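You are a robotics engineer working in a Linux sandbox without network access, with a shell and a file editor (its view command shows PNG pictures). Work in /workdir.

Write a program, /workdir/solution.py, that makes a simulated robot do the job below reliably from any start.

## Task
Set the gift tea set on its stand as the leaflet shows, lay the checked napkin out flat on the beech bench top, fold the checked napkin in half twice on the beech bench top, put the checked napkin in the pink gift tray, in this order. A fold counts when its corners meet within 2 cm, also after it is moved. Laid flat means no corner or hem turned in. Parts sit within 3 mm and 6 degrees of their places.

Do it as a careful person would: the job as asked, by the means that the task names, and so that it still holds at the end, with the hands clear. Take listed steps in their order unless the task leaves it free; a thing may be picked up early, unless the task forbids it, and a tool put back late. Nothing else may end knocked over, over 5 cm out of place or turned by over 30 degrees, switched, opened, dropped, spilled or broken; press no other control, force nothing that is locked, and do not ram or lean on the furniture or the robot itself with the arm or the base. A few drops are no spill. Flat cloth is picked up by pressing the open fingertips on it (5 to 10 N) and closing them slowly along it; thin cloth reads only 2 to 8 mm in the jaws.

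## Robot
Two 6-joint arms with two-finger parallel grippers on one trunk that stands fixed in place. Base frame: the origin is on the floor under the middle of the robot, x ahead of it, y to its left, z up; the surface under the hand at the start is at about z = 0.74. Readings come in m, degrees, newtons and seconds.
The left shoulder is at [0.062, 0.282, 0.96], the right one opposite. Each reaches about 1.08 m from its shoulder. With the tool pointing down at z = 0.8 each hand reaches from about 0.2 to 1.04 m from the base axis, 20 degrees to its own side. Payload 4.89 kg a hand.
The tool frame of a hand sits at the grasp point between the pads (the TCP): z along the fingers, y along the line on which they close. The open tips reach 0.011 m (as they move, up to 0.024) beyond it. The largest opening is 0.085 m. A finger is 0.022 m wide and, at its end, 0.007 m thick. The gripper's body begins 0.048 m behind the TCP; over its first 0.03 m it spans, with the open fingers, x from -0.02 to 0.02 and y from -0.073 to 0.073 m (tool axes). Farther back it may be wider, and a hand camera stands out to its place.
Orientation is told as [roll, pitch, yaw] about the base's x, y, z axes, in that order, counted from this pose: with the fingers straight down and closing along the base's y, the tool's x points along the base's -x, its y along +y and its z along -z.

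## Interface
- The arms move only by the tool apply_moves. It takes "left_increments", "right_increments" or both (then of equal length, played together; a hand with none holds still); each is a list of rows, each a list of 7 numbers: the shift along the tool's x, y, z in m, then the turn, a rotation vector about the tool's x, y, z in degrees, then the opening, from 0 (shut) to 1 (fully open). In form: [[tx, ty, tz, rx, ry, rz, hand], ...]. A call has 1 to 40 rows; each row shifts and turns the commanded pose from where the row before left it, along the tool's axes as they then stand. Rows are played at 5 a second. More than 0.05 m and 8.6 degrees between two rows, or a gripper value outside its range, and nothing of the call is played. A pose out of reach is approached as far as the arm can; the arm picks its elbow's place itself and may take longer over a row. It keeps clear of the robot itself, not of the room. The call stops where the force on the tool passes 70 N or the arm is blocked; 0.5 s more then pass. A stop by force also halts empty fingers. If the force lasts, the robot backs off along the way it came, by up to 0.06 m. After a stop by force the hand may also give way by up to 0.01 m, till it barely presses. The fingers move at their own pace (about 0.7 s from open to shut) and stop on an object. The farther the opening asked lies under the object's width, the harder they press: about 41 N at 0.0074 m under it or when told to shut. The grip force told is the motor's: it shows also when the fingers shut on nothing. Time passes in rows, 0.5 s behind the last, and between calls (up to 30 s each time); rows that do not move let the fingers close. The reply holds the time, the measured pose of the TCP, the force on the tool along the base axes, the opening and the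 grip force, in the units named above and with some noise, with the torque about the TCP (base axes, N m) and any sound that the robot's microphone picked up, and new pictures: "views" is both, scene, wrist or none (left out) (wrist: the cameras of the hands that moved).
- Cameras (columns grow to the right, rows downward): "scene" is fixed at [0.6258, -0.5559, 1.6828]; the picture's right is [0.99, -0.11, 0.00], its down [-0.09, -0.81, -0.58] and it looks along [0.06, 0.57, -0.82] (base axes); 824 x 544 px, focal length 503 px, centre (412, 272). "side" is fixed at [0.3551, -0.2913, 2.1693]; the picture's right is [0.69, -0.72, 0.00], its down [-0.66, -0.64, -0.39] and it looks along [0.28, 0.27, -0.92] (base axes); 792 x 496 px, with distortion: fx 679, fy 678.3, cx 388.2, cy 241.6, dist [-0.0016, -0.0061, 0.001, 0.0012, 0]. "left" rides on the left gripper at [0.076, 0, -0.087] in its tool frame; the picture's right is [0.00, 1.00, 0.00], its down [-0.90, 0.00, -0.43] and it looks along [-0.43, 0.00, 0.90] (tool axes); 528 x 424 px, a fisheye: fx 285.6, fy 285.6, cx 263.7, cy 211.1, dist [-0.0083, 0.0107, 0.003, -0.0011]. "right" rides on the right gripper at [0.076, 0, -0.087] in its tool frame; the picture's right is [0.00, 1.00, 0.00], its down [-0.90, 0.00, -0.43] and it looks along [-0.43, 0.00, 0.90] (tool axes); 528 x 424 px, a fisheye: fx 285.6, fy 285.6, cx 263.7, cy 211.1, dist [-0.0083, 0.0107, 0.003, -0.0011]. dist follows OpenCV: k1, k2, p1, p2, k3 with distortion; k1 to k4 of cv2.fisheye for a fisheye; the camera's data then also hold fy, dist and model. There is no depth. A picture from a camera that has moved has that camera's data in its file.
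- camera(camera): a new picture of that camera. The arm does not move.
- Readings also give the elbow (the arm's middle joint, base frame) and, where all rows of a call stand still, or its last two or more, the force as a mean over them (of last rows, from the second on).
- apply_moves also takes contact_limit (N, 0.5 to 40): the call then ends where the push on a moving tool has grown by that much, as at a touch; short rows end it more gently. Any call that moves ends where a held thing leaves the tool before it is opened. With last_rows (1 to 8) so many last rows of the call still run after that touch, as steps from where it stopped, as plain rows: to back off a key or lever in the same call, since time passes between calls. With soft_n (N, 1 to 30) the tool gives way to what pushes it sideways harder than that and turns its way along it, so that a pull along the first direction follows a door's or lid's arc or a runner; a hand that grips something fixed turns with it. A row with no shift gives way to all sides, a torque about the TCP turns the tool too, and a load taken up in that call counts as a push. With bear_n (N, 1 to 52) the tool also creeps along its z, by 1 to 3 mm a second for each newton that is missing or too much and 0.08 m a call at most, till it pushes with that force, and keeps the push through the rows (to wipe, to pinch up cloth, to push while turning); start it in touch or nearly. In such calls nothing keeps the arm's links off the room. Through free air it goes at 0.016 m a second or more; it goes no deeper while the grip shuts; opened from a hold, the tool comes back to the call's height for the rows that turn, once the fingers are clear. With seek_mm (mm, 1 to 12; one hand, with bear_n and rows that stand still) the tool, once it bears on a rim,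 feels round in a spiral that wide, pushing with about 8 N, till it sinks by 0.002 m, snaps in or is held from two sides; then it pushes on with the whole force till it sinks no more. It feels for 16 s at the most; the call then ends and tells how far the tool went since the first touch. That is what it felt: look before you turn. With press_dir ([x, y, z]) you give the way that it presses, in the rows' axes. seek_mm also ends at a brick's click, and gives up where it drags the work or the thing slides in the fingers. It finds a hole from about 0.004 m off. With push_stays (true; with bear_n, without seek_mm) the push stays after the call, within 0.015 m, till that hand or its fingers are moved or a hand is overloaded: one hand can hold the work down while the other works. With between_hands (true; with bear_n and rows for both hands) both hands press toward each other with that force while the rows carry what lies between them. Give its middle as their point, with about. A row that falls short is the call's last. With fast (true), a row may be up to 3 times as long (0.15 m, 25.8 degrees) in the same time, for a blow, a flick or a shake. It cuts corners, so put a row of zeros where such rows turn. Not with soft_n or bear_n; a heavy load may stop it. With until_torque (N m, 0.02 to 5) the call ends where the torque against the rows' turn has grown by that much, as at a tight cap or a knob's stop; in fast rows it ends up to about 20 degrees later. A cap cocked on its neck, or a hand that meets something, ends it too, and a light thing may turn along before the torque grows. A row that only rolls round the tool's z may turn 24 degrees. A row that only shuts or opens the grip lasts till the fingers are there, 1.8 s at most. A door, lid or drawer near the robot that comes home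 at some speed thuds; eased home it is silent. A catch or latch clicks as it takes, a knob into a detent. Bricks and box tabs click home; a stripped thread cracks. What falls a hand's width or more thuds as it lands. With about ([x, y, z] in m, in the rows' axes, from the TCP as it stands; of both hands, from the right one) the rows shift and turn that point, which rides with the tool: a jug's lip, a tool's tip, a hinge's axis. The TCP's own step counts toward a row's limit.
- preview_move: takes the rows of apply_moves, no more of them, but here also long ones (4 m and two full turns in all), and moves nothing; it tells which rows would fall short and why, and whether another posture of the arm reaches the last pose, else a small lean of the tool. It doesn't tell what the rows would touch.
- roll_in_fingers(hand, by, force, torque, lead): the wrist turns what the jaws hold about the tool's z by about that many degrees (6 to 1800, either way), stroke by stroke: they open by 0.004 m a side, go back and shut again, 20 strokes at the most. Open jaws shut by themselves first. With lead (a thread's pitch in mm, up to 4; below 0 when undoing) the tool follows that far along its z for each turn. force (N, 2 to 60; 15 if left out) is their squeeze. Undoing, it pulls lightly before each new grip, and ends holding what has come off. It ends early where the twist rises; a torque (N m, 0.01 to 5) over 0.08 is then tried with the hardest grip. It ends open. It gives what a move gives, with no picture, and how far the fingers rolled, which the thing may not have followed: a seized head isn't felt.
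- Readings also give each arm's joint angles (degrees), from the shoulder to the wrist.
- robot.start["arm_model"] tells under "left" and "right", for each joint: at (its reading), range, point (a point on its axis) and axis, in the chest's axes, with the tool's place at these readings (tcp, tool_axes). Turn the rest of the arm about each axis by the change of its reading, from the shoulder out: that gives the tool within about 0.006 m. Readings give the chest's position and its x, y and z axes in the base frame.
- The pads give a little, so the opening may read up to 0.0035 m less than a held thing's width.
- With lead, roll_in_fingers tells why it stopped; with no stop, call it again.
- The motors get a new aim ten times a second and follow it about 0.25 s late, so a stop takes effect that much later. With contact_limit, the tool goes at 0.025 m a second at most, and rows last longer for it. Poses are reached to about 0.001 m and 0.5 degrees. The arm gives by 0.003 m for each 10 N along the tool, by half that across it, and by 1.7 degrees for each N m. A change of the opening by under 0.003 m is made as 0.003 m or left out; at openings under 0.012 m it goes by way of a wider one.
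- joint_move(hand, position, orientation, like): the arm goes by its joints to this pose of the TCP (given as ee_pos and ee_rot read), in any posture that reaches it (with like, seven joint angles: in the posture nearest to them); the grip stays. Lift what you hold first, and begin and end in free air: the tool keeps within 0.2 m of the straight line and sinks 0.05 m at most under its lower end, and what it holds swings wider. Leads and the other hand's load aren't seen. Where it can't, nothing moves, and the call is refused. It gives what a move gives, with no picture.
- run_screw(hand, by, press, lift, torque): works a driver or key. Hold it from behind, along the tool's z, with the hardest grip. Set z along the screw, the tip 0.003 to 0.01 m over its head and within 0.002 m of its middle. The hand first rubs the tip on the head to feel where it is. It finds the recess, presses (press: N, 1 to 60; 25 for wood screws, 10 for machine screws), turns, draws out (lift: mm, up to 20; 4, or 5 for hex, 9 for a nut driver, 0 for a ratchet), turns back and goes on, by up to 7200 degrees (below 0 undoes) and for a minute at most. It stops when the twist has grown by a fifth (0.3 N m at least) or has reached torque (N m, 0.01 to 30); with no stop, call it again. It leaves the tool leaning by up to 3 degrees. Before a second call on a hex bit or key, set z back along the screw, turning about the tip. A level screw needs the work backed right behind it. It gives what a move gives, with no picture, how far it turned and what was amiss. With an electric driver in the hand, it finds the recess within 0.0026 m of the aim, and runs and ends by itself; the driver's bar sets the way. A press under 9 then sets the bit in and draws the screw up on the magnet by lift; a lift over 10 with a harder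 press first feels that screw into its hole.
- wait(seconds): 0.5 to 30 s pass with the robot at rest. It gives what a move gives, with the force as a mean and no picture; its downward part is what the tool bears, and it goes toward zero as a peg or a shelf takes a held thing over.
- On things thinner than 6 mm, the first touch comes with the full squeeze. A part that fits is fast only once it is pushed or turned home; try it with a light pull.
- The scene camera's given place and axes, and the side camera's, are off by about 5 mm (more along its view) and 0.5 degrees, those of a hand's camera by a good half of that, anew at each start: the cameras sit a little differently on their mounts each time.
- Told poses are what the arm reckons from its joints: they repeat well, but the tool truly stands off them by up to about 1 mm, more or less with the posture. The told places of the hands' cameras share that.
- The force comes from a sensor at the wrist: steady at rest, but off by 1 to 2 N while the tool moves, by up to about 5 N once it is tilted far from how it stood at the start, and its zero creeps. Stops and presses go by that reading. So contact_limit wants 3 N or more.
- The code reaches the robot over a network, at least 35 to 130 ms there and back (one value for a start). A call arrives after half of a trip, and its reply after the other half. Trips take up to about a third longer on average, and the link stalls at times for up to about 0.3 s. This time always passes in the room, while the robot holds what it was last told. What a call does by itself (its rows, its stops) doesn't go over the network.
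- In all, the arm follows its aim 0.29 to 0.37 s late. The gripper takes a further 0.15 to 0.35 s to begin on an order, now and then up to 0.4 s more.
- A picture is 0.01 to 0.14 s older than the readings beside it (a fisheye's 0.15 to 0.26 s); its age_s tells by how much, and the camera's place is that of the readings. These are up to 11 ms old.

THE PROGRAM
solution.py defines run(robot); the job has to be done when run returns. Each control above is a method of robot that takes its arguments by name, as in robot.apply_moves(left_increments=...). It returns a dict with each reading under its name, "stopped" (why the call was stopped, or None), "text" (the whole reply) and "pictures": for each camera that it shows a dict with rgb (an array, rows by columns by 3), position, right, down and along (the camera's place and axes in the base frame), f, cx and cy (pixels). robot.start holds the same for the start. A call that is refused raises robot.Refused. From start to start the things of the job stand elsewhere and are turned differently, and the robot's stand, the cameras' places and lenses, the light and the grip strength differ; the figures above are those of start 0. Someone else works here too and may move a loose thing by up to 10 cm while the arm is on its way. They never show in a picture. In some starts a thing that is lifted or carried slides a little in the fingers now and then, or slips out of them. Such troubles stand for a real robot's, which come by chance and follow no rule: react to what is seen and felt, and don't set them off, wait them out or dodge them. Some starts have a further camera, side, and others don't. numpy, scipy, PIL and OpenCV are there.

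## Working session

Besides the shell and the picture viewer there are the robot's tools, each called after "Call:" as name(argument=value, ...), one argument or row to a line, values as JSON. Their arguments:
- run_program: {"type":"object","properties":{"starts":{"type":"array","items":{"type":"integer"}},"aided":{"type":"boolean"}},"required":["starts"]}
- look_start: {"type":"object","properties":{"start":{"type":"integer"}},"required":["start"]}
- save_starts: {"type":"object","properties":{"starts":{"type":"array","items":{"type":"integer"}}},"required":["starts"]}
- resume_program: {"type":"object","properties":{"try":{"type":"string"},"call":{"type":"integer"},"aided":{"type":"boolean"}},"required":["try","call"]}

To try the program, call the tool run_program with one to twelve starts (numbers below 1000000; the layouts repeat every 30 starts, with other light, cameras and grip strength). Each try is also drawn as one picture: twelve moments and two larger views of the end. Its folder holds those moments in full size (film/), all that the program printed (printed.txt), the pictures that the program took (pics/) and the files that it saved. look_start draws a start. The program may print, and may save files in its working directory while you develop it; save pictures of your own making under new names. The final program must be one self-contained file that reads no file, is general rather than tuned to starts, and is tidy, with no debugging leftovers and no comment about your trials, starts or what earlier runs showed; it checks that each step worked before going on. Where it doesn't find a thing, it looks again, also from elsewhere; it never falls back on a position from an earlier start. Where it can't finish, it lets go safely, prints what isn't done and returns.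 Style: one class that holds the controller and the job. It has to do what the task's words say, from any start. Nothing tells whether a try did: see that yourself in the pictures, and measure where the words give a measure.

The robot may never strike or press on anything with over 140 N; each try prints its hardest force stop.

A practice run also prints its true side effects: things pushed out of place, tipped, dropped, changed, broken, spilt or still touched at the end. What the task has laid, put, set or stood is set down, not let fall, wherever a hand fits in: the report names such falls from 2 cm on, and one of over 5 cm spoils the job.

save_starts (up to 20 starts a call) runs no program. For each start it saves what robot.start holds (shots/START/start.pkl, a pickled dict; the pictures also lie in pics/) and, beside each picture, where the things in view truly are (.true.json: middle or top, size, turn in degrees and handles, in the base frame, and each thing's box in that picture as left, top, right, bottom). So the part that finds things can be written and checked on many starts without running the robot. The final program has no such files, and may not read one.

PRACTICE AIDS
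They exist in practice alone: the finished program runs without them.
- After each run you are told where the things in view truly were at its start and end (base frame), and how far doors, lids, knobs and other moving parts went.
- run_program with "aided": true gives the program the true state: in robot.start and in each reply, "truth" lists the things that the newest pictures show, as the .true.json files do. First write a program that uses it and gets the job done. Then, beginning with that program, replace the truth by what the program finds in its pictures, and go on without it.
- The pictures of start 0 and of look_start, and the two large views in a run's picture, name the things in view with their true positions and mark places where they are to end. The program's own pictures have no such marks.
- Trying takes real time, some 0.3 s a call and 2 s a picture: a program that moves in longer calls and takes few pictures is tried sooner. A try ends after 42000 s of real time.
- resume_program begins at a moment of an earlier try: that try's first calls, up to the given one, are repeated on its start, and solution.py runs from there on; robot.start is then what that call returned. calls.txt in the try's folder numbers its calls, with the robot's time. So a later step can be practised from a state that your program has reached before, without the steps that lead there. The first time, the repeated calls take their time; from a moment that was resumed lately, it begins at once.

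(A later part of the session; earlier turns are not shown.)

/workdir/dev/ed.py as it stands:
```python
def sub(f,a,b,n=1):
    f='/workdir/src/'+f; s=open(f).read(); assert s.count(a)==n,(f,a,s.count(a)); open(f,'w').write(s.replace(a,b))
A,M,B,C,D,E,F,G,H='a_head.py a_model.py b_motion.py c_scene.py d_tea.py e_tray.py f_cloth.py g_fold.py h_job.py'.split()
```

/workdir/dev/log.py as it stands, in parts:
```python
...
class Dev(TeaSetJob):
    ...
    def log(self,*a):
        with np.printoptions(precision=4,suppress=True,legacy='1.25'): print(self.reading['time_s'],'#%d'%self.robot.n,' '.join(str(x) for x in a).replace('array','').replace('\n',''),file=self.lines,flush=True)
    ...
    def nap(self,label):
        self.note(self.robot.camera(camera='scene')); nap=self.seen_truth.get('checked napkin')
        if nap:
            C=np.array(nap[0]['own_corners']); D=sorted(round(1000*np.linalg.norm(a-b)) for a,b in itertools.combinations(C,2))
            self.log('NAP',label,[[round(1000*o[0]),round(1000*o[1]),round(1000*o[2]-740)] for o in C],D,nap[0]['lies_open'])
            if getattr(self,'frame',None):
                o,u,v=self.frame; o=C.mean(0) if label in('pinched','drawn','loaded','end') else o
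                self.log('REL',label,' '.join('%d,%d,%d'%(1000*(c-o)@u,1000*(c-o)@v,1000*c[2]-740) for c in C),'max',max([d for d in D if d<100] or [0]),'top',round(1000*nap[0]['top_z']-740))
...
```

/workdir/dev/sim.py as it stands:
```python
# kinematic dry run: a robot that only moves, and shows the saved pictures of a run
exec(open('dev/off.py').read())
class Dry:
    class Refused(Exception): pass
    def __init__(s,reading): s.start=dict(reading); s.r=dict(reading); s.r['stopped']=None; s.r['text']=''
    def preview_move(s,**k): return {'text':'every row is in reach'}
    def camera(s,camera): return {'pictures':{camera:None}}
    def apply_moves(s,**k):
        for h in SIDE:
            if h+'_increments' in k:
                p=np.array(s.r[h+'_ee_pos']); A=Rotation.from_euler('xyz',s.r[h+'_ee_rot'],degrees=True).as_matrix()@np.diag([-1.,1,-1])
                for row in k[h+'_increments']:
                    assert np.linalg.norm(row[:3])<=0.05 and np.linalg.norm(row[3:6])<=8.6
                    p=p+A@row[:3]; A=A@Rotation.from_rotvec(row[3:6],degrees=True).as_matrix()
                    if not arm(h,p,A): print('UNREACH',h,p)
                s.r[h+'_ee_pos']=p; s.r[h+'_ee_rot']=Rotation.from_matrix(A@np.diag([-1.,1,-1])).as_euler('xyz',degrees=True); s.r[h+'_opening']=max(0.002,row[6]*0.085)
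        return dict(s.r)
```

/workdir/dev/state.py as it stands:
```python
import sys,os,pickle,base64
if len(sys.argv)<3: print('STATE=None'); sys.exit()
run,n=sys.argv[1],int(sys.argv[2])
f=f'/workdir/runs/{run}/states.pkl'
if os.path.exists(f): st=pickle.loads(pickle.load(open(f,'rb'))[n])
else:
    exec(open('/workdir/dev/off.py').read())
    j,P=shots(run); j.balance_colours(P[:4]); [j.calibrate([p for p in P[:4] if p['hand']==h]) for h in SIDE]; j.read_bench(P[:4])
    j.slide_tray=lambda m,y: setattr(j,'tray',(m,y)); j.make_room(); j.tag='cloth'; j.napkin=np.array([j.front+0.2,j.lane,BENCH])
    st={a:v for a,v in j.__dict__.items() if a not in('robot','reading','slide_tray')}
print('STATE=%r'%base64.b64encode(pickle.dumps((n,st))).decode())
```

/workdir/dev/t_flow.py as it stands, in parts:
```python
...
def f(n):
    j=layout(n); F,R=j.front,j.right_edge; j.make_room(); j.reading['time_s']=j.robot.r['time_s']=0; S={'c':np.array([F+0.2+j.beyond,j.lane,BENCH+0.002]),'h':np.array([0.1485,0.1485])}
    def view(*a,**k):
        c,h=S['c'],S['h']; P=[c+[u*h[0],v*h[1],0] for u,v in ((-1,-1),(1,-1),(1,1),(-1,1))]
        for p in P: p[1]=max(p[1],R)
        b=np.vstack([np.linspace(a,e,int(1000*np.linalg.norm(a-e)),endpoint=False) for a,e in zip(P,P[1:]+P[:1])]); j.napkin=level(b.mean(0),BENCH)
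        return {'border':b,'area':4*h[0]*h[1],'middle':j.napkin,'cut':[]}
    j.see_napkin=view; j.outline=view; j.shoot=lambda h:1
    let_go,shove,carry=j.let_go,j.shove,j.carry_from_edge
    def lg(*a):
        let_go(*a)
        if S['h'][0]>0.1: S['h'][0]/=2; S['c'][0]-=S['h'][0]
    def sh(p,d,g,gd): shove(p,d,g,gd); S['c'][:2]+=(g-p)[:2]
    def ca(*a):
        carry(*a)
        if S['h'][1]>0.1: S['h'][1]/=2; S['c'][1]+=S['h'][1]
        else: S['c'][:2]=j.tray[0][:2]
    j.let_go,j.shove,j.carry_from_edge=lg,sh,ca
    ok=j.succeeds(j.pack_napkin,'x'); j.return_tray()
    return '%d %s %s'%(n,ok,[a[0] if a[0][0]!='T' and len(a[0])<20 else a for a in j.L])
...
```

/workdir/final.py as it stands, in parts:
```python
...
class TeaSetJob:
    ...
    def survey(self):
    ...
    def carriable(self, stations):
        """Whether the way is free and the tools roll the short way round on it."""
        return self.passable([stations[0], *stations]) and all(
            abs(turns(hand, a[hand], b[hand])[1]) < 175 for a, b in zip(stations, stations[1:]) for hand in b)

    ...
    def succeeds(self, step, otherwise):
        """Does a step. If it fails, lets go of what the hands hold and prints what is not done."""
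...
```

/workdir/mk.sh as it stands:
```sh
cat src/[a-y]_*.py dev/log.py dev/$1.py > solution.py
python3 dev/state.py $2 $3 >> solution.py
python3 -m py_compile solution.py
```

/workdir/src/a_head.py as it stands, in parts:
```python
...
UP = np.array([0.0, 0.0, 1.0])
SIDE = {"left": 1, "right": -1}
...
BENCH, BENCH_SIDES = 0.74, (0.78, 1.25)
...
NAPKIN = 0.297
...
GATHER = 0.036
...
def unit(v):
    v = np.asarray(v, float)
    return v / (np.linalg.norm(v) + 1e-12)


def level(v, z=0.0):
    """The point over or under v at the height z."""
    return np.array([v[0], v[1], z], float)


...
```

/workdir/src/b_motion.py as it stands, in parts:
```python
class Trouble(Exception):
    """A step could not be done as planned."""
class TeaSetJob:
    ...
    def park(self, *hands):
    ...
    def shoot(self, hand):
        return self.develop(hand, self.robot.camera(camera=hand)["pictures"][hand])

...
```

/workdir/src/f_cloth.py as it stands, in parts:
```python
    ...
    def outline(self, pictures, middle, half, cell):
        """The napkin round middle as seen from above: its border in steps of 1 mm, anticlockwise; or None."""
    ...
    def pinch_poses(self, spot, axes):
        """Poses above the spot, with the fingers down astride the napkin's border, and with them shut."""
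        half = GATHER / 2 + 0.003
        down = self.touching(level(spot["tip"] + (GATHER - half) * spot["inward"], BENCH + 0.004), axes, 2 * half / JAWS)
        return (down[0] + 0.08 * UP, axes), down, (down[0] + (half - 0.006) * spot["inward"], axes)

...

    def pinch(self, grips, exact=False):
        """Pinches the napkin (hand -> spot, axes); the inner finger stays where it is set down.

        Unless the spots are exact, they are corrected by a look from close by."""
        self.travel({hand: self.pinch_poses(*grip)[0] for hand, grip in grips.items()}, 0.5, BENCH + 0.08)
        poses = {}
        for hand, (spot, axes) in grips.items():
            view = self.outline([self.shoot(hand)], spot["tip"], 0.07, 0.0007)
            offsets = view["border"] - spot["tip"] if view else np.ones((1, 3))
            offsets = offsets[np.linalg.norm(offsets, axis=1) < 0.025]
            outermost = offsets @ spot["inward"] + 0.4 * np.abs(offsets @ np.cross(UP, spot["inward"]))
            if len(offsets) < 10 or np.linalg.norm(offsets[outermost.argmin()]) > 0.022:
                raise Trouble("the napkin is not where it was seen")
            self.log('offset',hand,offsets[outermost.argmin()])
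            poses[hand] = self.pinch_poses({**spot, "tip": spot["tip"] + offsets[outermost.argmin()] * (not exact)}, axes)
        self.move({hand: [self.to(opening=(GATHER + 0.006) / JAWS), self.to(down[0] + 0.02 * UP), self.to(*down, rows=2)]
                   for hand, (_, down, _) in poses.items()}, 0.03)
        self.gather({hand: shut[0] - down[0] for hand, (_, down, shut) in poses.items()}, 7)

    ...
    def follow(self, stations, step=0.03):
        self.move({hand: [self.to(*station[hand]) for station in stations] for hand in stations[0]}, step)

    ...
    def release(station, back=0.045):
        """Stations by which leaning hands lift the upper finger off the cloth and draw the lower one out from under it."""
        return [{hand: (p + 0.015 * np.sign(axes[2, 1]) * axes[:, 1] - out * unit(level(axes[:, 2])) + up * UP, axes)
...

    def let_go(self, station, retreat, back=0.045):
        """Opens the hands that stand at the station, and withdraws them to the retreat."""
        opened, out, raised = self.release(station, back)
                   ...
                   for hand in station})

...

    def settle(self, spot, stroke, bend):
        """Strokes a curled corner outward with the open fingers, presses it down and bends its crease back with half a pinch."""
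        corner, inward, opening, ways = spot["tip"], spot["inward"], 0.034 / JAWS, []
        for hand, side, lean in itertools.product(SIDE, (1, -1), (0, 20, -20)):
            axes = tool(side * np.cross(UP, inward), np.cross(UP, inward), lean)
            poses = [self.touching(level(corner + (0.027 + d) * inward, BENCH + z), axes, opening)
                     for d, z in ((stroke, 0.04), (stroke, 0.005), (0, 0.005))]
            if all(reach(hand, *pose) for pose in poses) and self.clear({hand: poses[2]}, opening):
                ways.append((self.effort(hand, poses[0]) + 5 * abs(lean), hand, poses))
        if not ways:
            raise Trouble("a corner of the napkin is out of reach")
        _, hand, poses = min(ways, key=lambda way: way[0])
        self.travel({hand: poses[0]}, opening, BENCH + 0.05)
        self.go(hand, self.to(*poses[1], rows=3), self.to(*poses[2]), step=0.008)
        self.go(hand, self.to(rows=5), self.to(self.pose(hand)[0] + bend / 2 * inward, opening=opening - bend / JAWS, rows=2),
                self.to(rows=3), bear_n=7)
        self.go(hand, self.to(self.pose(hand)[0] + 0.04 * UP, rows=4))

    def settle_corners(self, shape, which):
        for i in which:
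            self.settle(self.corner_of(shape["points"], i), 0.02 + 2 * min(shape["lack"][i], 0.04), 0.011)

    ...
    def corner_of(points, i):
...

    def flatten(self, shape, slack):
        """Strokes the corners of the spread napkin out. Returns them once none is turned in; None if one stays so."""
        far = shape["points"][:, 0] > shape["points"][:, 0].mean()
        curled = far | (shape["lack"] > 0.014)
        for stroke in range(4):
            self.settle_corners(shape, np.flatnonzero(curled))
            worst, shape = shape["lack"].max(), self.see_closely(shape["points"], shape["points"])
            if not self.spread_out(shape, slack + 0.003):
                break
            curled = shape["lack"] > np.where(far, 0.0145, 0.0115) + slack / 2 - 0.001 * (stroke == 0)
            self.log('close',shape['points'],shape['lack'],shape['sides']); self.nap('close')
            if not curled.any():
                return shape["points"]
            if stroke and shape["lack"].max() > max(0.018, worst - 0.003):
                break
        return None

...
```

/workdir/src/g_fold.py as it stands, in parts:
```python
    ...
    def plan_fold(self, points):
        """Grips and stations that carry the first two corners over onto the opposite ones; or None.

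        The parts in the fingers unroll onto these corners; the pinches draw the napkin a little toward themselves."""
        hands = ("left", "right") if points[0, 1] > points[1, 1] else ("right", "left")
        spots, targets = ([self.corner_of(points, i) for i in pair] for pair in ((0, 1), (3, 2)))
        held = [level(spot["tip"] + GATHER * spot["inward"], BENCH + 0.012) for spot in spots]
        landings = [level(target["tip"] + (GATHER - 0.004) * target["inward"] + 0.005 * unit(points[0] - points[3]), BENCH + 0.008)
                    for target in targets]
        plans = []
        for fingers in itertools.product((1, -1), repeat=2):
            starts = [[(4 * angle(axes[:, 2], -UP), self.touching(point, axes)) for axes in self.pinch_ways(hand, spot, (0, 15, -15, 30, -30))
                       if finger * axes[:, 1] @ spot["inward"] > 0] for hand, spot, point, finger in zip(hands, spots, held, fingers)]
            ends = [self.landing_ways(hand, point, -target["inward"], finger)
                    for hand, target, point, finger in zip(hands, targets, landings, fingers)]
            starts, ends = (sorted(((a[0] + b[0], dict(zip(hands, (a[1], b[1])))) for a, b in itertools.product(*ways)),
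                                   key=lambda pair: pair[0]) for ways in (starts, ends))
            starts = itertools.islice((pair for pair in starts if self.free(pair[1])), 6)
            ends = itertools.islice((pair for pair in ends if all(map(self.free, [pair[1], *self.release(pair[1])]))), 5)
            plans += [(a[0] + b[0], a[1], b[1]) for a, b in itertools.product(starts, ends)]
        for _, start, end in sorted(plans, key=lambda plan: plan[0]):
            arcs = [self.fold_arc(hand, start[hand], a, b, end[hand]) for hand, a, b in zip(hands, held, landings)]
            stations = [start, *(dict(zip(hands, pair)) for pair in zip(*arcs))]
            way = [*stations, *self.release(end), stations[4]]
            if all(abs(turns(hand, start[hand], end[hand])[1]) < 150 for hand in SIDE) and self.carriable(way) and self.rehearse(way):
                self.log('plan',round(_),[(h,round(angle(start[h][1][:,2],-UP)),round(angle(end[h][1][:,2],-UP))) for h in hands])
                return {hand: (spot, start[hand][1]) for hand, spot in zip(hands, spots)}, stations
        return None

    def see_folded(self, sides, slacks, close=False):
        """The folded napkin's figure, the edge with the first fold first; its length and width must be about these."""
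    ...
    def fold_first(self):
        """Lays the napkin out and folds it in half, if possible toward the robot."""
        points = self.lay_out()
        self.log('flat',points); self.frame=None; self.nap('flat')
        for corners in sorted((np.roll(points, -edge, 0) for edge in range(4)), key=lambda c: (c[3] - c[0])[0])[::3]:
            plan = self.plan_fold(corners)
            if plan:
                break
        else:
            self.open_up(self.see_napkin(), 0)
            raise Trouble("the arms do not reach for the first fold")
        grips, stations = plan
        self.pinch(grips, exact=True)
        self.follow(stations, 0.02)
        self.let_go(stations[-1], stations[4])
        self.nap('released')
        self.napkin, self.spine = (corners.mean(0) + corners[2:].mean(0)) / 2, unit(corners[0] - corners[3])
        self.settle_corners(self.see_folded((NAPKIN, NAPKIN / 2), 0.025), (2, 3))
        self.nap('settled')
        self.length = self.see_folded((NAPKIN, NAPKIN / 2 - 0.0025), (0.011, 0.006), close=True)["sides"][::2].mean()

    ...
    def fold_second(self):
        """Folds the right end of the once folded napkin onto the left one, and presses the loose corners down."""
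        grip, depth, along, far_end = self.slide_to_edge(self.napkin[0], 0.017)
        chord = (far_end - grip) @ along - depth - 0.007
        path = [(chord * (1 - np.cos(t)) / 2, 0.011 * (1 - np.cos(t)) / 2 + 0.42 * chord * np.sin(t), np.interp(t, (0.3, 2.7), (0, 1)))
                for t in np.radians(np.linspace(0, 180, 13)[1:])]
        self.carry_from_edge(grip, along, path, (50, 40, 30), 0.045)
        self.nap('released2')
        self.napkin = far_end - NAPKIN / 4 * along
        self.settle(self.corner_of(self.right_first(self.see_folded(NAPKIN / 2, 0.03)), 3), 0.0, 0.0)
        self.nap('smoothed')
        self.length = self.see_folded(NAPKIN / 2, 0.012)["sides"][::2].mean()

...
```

```bash
cd /workdir && cat > /tmp/e.py <<'E'
exec(open('dev/ed.py').read())
sub(F,'''    def pinch(self, grips, exact=False):''','''    def tip_offset(self, hand, spot, radius):
        """How far the napkin's tip lies from the spot, as that hand's camera sees it; None if not within the radius."""
        view = self.outline([self.shoot(hand)], spot["tip"], 0.07, 0.0007)
        offsets = view["border"] - spot["tip"] if view else np.ones((1, 3))
        offsets = offsets[np.linalg.norm(offsets, axis=1) < radius + 0.003]
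        if len(offsets) < 10:
            return None
        offset = offsets[np.argmin(offsets @ spot["inward"] + 0.4 * np.abs(offsets @ np.cross(UP, spot["inward"])))]
        self.log('offset',hand,offset,spot['tip'])
        return level(offset) if np.linalg.norm(offset) < radius else None

    def pinch(self, grips, exact=False):''')
sub(F,'''            view = self.outline([self.shoot(hand)], spot["tip"], 0.07, 0.0007)
            offsets = view["border"] - spot["tip"] if view else np.ones((1, 3))
            offsets = offsets[np.linalg.norm(offsets, axis=1) < 0.025]
            outermost = offsets @ spot["inward"] + 0.4 * np.abs(offsets @ np.cross(UP, spot["inward"]))
            if len(offsets) < 10 or np.linalg.norm(offsets[outermost.argmin()]) > 0.022:
                raise Trouble("the napkin is not where it was seen")
            self.log('offset',hand,offsets[outermost.argmin()])
            poses[hand] = self.pinch_poses({**spot, "tip": spot["tip"] + offsets[outermost.argmin()] * (not exact)}, axes)
''','''            offset = self.tip_offset(hand, spot, 0.022)
            if offset is None:
                raise Trouble("the napkin is not where it was seen")
            poses[hand] = self.pinch_poses({**spot, "tip": spot["tip"] + offset * (not exact)}, axes)
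''')
sub(F,'def settle(self, spot, stroke, bend):','def settle(self, spot, stroke, bend, height):')
sub(F,'((stroke, 0.04), (stroke, 0.005), (0, 0.005))]','((stroke, 0.04), (stroke, height), (0, height))]')
sub(F,'''    def settle_corners(self, shape, which):
        for i in which:
            self.settle(self.corner_of(shape["points"], i), 0.02 + 2 * min(shape["lack"][i], 0.04), 0.011)''','''    def settle_corners(self, shape, which, layers):
        for i in which:
            self.settle(self.corner_of(shape["points"], i), 0.02 + 2 * min(shape["lack"][i], 0.04), 0.011, 0.0015 + 0.0035 * layers)''')
sub(F,'self.settle_corners(shape, np.flatnonzero(curled))','self.settle_corners(shape, np.flatnonzero(curled), 1)')
sub(G,'NAPKIN / 2), 0.025), (2, 3))','NAPKIN / 2), 0.025), (2, 3), 2)')
sub(G,'3), 0.0, 0.0)','3), 0.0, 0.0, 0.005)')
sub(G,'''        """Grips and stations that carry the first two corners over onto the opposite ones; or None.

        The parts in the fingers unroll onto these corners; the pinches draw the napkin a little toward themselves."""''','''        """Grips, targets and stations that carry the first two corners over onto the opposite ones; or None.

        The parts in the fingers unroll onto these corners; the pinches draw the napkin a little toward themselves."""''')
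sub(G,'''        landings = [level(target["tip"] + (GATHER - 0.004) * target["inward"] + 0.005 * unit(points[0] - points[3]), BENCH + 0.008)
                    for target in targets]
''','''        back = unit(points[0] - points[3])
        targets = [{**target, "tip": target["tip"] + 0.008 * target["inward"] + 0.003 * back} for target in targets]
        landings = [level(target["tip"] + (GATHER - 0.012) * target["inward"] + 0.0035 * back, BENCH + 0.008) for target in targets]
''')
sub(G,'for hand, spot in zip(hands, spots)}, stations\n        return None\n','''for hand, spot in zip(hands, spots)}, dict(zip(hands, targets)), stations
        return None

    def aim_fold(self, targets, stations):
        """These last stations of the first fold, shifted toward where the corners below lie by now."""
        offsets = {hand: self.tip_offset(hand, target, 0.028) for hand, target in targets.items()}
        self.nap('aim')
        aimed = [{hand: (p if offsets[hand] is None else p + 0.75 * offsets[hand], axes) for hand, (p, axes) in station.items()}
                 for station in stations]
        self.log('aimed',self.carriable(aimed + self.release(aimed[-1])))
        return aimed if self.carriable(aimed + self.release(aimed[-1])) else stations
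''')
sub(G,'''        grips, stations = plan
        self.pinch(grips, exact=True)
        self.follow(stations, 0.02)
        self.let_go(stations[-1], stations[4])
''','''        grips, targets, stations = plan
        self.pinch(grips, exact=True)
        self.nap('pinched')
        self.follow(stations[:7] + 2 * stations[6:7], 0.02)
        landing = self.aim_fold(targets, stations[7:])
        self.follow(landing, 0.02)
        self.nap('landed')
        self.let_go(landing[-1], stations[4])
''')
sub(G,'self.see_folded((NAPKIN, NAPKIN / 2 - 0.0025), (0.011, 0.006), close=True)','self.see_folded((NAPKIN, NAPKIN / 2), (0.013, 0.009), close=True)')
E
python3 /tmp/e.py; sed -i 's/j.see_napkin=view; j.outline=view;/j.see_napkin=view; j.outline=view; j.nap=lambda *a:0;/' dev/t_flow.py; OMP_NUM_THREADS=1 timeout 500 python3 dev/t_flow.py | cut -c1-900; cat dev/t_stall.py | head -30; cat dev/ll.py; python3 dev/ll.py 074 | cut -c1-1200
```

```text
0 True ['preview', 'tray way', 'tray grip', 'area', 'close', 'flat', 'preview', 'plan', 'offset', 'offset', 'pinched', 'offset', 'offset', 'aimed', 'folded', 'folded', 'folded', 'depth', 'folded', 'depth', 'preview', 'turning', 'edge grip', 'folded', 'folded', 'folded', 'depth', 'folded', 'depth', 'preview', 'tray way', 'tray grip', 'folded', 'depth', 'preview', 'turning', 'edge grip', 'folded', 'in tray', 'preview', 'tray way', 'tray grip']
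['0 True [', '1 True [', '2 True [', '3 True [', '4 True [', '5 True [', '6 True [', '7 True [', '8 True [', '9 True [', '10 True ', '11 True ', '12 True ', '13 True ', '14 True ', '15 True ', '16 True ', '17 True ', '18 True ', '19 True ', '20 True ', '21 True ', '22 True ', '23 True ', '24 True ', '25 True ', '26 True ', '27 True ', '28 True ', '29 True ']
[]
import glob,re,numpy as np,collections
R=[]
for d in sorted(glob.glob('/workdir/runs/0[5-7]*_start*')):
    try: L=open(d+'/log.txt').read().splitlines()
    except: continue
    src=open(d+'/solution.py').read()
    if 'stalled' not in src: continue
    best=0; st=0; cur=None; last=0
    for l in L:
        w=l.split()
        if len(w)<4: continue
        if w[2]=='area':
            a=float(w[3])
            if cur and cur['act']: cur['after']=a; R.append(cur)
            st=0 if a>best else st+1; best=max(best,1.1*a)
            cur=dict(run=d.split('/')[-1],a=a,st=st,same=abs(a-last)<0.1*a,act=None,rank=None); last=a
        elif w[2]=='flat': best=0; st=0; cur=None; last=0
        elif cur and w[2]=='pair': cur['act']='pair'; cur['rank']=float(w[3])
        elif cur and w[2]=='draw': cur['act']='draw'
        elif cur and w[2]=='second': cur['rank']=float(w[3])
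print(len(R),sorted(set(r['run'][:3] for r in R)))
def show(n,S):
    if S: print(n,len(S),'before %.2f after %.2f  >0.67: %.2f >0.9: %.2f'%(np.mean([r['a'] for r in S]),np.mean([r['after'] for r in S]),np.mean([r['after']>0.67 for r in S]),np.mean([r['after']>0.9 for r in S])))
C=[r for r in R if r['a']<0.667]
for act in('pair','draw'):
    for st in range(5): show('%s st%%4=%d'%(act,st),[r for r in C if r['act']==act and r['st']%4==st])
for lo,hi in((-9,-2),(-2,-1.3),(-1.3,-0.7),(-0.7,0),(0,9)): show('draw rank %s..%s'%(lo,hi),[r for r in C if r['act']=='draw' and r['rank'] is not None and lo<r['rank']<=hi])
show('draw none',[r for r in C if r['act']=='draw' and r['rank'] is None])
for lo,hi in((-9,0.4),(0.4,0.8),(0.8,1.3),(1.3,9)): show('pair rank %s..%s'%(lo,hi),[r for r in C if r['act']=='pair' and lo<r['rank']<=hi])
O=[r for r in R if r['a']>=0.667]
# lay-out history, one line a start
import sys,glob,re
for run in sys.argv[1:]:
  for d in sorted(glob.glob(f'/workdir/runs/{run}_start*')):
    out=[]
    for l in open(d+'/log.txt'):
        w=l.split()
        if len(w)<3: continue
        if w[2]=='area': out.append('|%d'%(100*float(w[3])))
        elif w[2] in('pair','draw','second','toss','peel','fetch'): out.append(w[2][0])
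        elif w[2]=='gap': out.append('g%d'%(1000*float(w[3])))
        elif w[2]=='TROUBLE': out.append('!'+'_'.join(w[4:7])[:16])
        elif w[2]=='flat': out.append('FLAT@%d'%float(w[0]))
        elif w[2]=='close': out.append('c')
    print(d.split('/')[-1],' '.join(out))
074_start61 !move_was_stopped |34 d s g270 !move_was_stopped |28 p g268 |41 d s g270 |53 d !pinch_came_up |52 d s g262 |56 d s g230 |78 p g262 |94 c FLAT@973
074_start63 !move_was_stopped !move_was_stopped |26 d s g241 |79 p g262 |94 c c c c p g262 |94 c c p g254 |95 c FLAT@1173
074_start64 |30 d s g247 |93 c c p g254 |95 c c c c p !left_hand_fell |38 d s g270 |43 d s g254 |52 p g219 |83 p g224 |85 p g227 |84 p g223 |86 p g236 |85 p g229 |86 p g224 |86 p g221 |86 p g254 |83 p g254 |93 c FLAT@1602
074_start70 !fingers_met_some !fingers_met_some !fingers_met_some !fingers_met_some !fingers_met_some !fingers_met_some !fingers_met_some !fingers_met_some !fingers_met_some !fingers_met_some !fingers_met_some !fingers_met_some
074_start71 !move_was_stopped |30 d !pinch_came_up |32 d s g268 |31 d s g270 |59 p g262 |94 p g254 |95 c c p g246 |95 p g254 |96 c c p g238 |95 c c c FLAT@1273 !1_Trouble("the_n |49 p g254 |47 d !second_corner_is |25 d s g249 |51 d s g270 |55 d s g235 |92 c c c p g262 |93 c c p g270 |95 c c FLAT@2101
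074_start77 |26 d s g183 |59 d s g234 |85 p g262 |95 c FLAT@679 !1_Trouble("the_n |50 p g262 |48 d s g254 |48 d s g249 |48 d s g243 |97 c FLAT@1086 !1_Trouble("the_n |48 p g254 |47 d s g254 |45 d !second_corner_is |33 d s g262 |48 d s g270 |38 d s g246 |84 p g254 |93 c FLAT@1665 !3_Trouble("the_n !3_Trouble("the_n |25 f |34 d s g264 |56 p g254 |94 c FLAT@2121 !1_Trouble("the_n |50 p g254 |47 d s g254 |39 p g271 |38 d s g238 |83 p g254 |95 c FLAT@2522 !1_Trouble("the_n |50 p g262 |47 d s g246 |47 d s g270 |36 p g254 |45 d s g270 |48 d s g270 |41 d s g270 |88 p g262 |90 p g270 |91 p g246 |92 p g262 |91 p g246 |92 p g254 |95 c c p g254 |94 c FLAT@3602 !1_Trouble("the_n |50 p g262 |48 d s g262 |43 d !second_corner_is |21 d s g223 |51 d s g228 |91 p g246 |93 p g254 |93 c c p g238 |96 c c p g254 |94 c c FLAT@4455
074_start78 |32 d s g264 |94 c c p g254 |95 c c c c p g246 |95 c FLAT@890
074_start79 !move_was_stopped
074_start80 !move_was_stopped
074_start85 |28 d s g270 |32 d s g262 |87 p g262 |95 c FLAT@680
074_start86 |27 d s g266 |32 d s g270 |41 p g258 |81 p g234 |84 p g232 |91 p g254 |94 c c FLAT@871
074_start89 |26 d s g232 |90 p !move_was_stopped |93 c c p g238 |94 c FLAT@729
```

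```bash
cd /workdir && cat > dev/m13.py <<'E'
def main(j):
    j.survey(); j.tag='cloth'
    while j.reading['time_s']<1150 and j.succeeds(j.pack_napkin,'napkin'): j.nap('end'); j.leniency=0
    j.succeeds(j.return_tray,'tray'); j.park(*SIDE)
TIME_LIMIT=1500
E
sh mk.sh m13; cp -r src src_075; (OMP_NUM_THREADS=1 nohup python3 dev/t_rand.py 'range(30,430)' > /tmp/rand1.txt 2>&1 &); sleep 3
```

```text
(no output)
```

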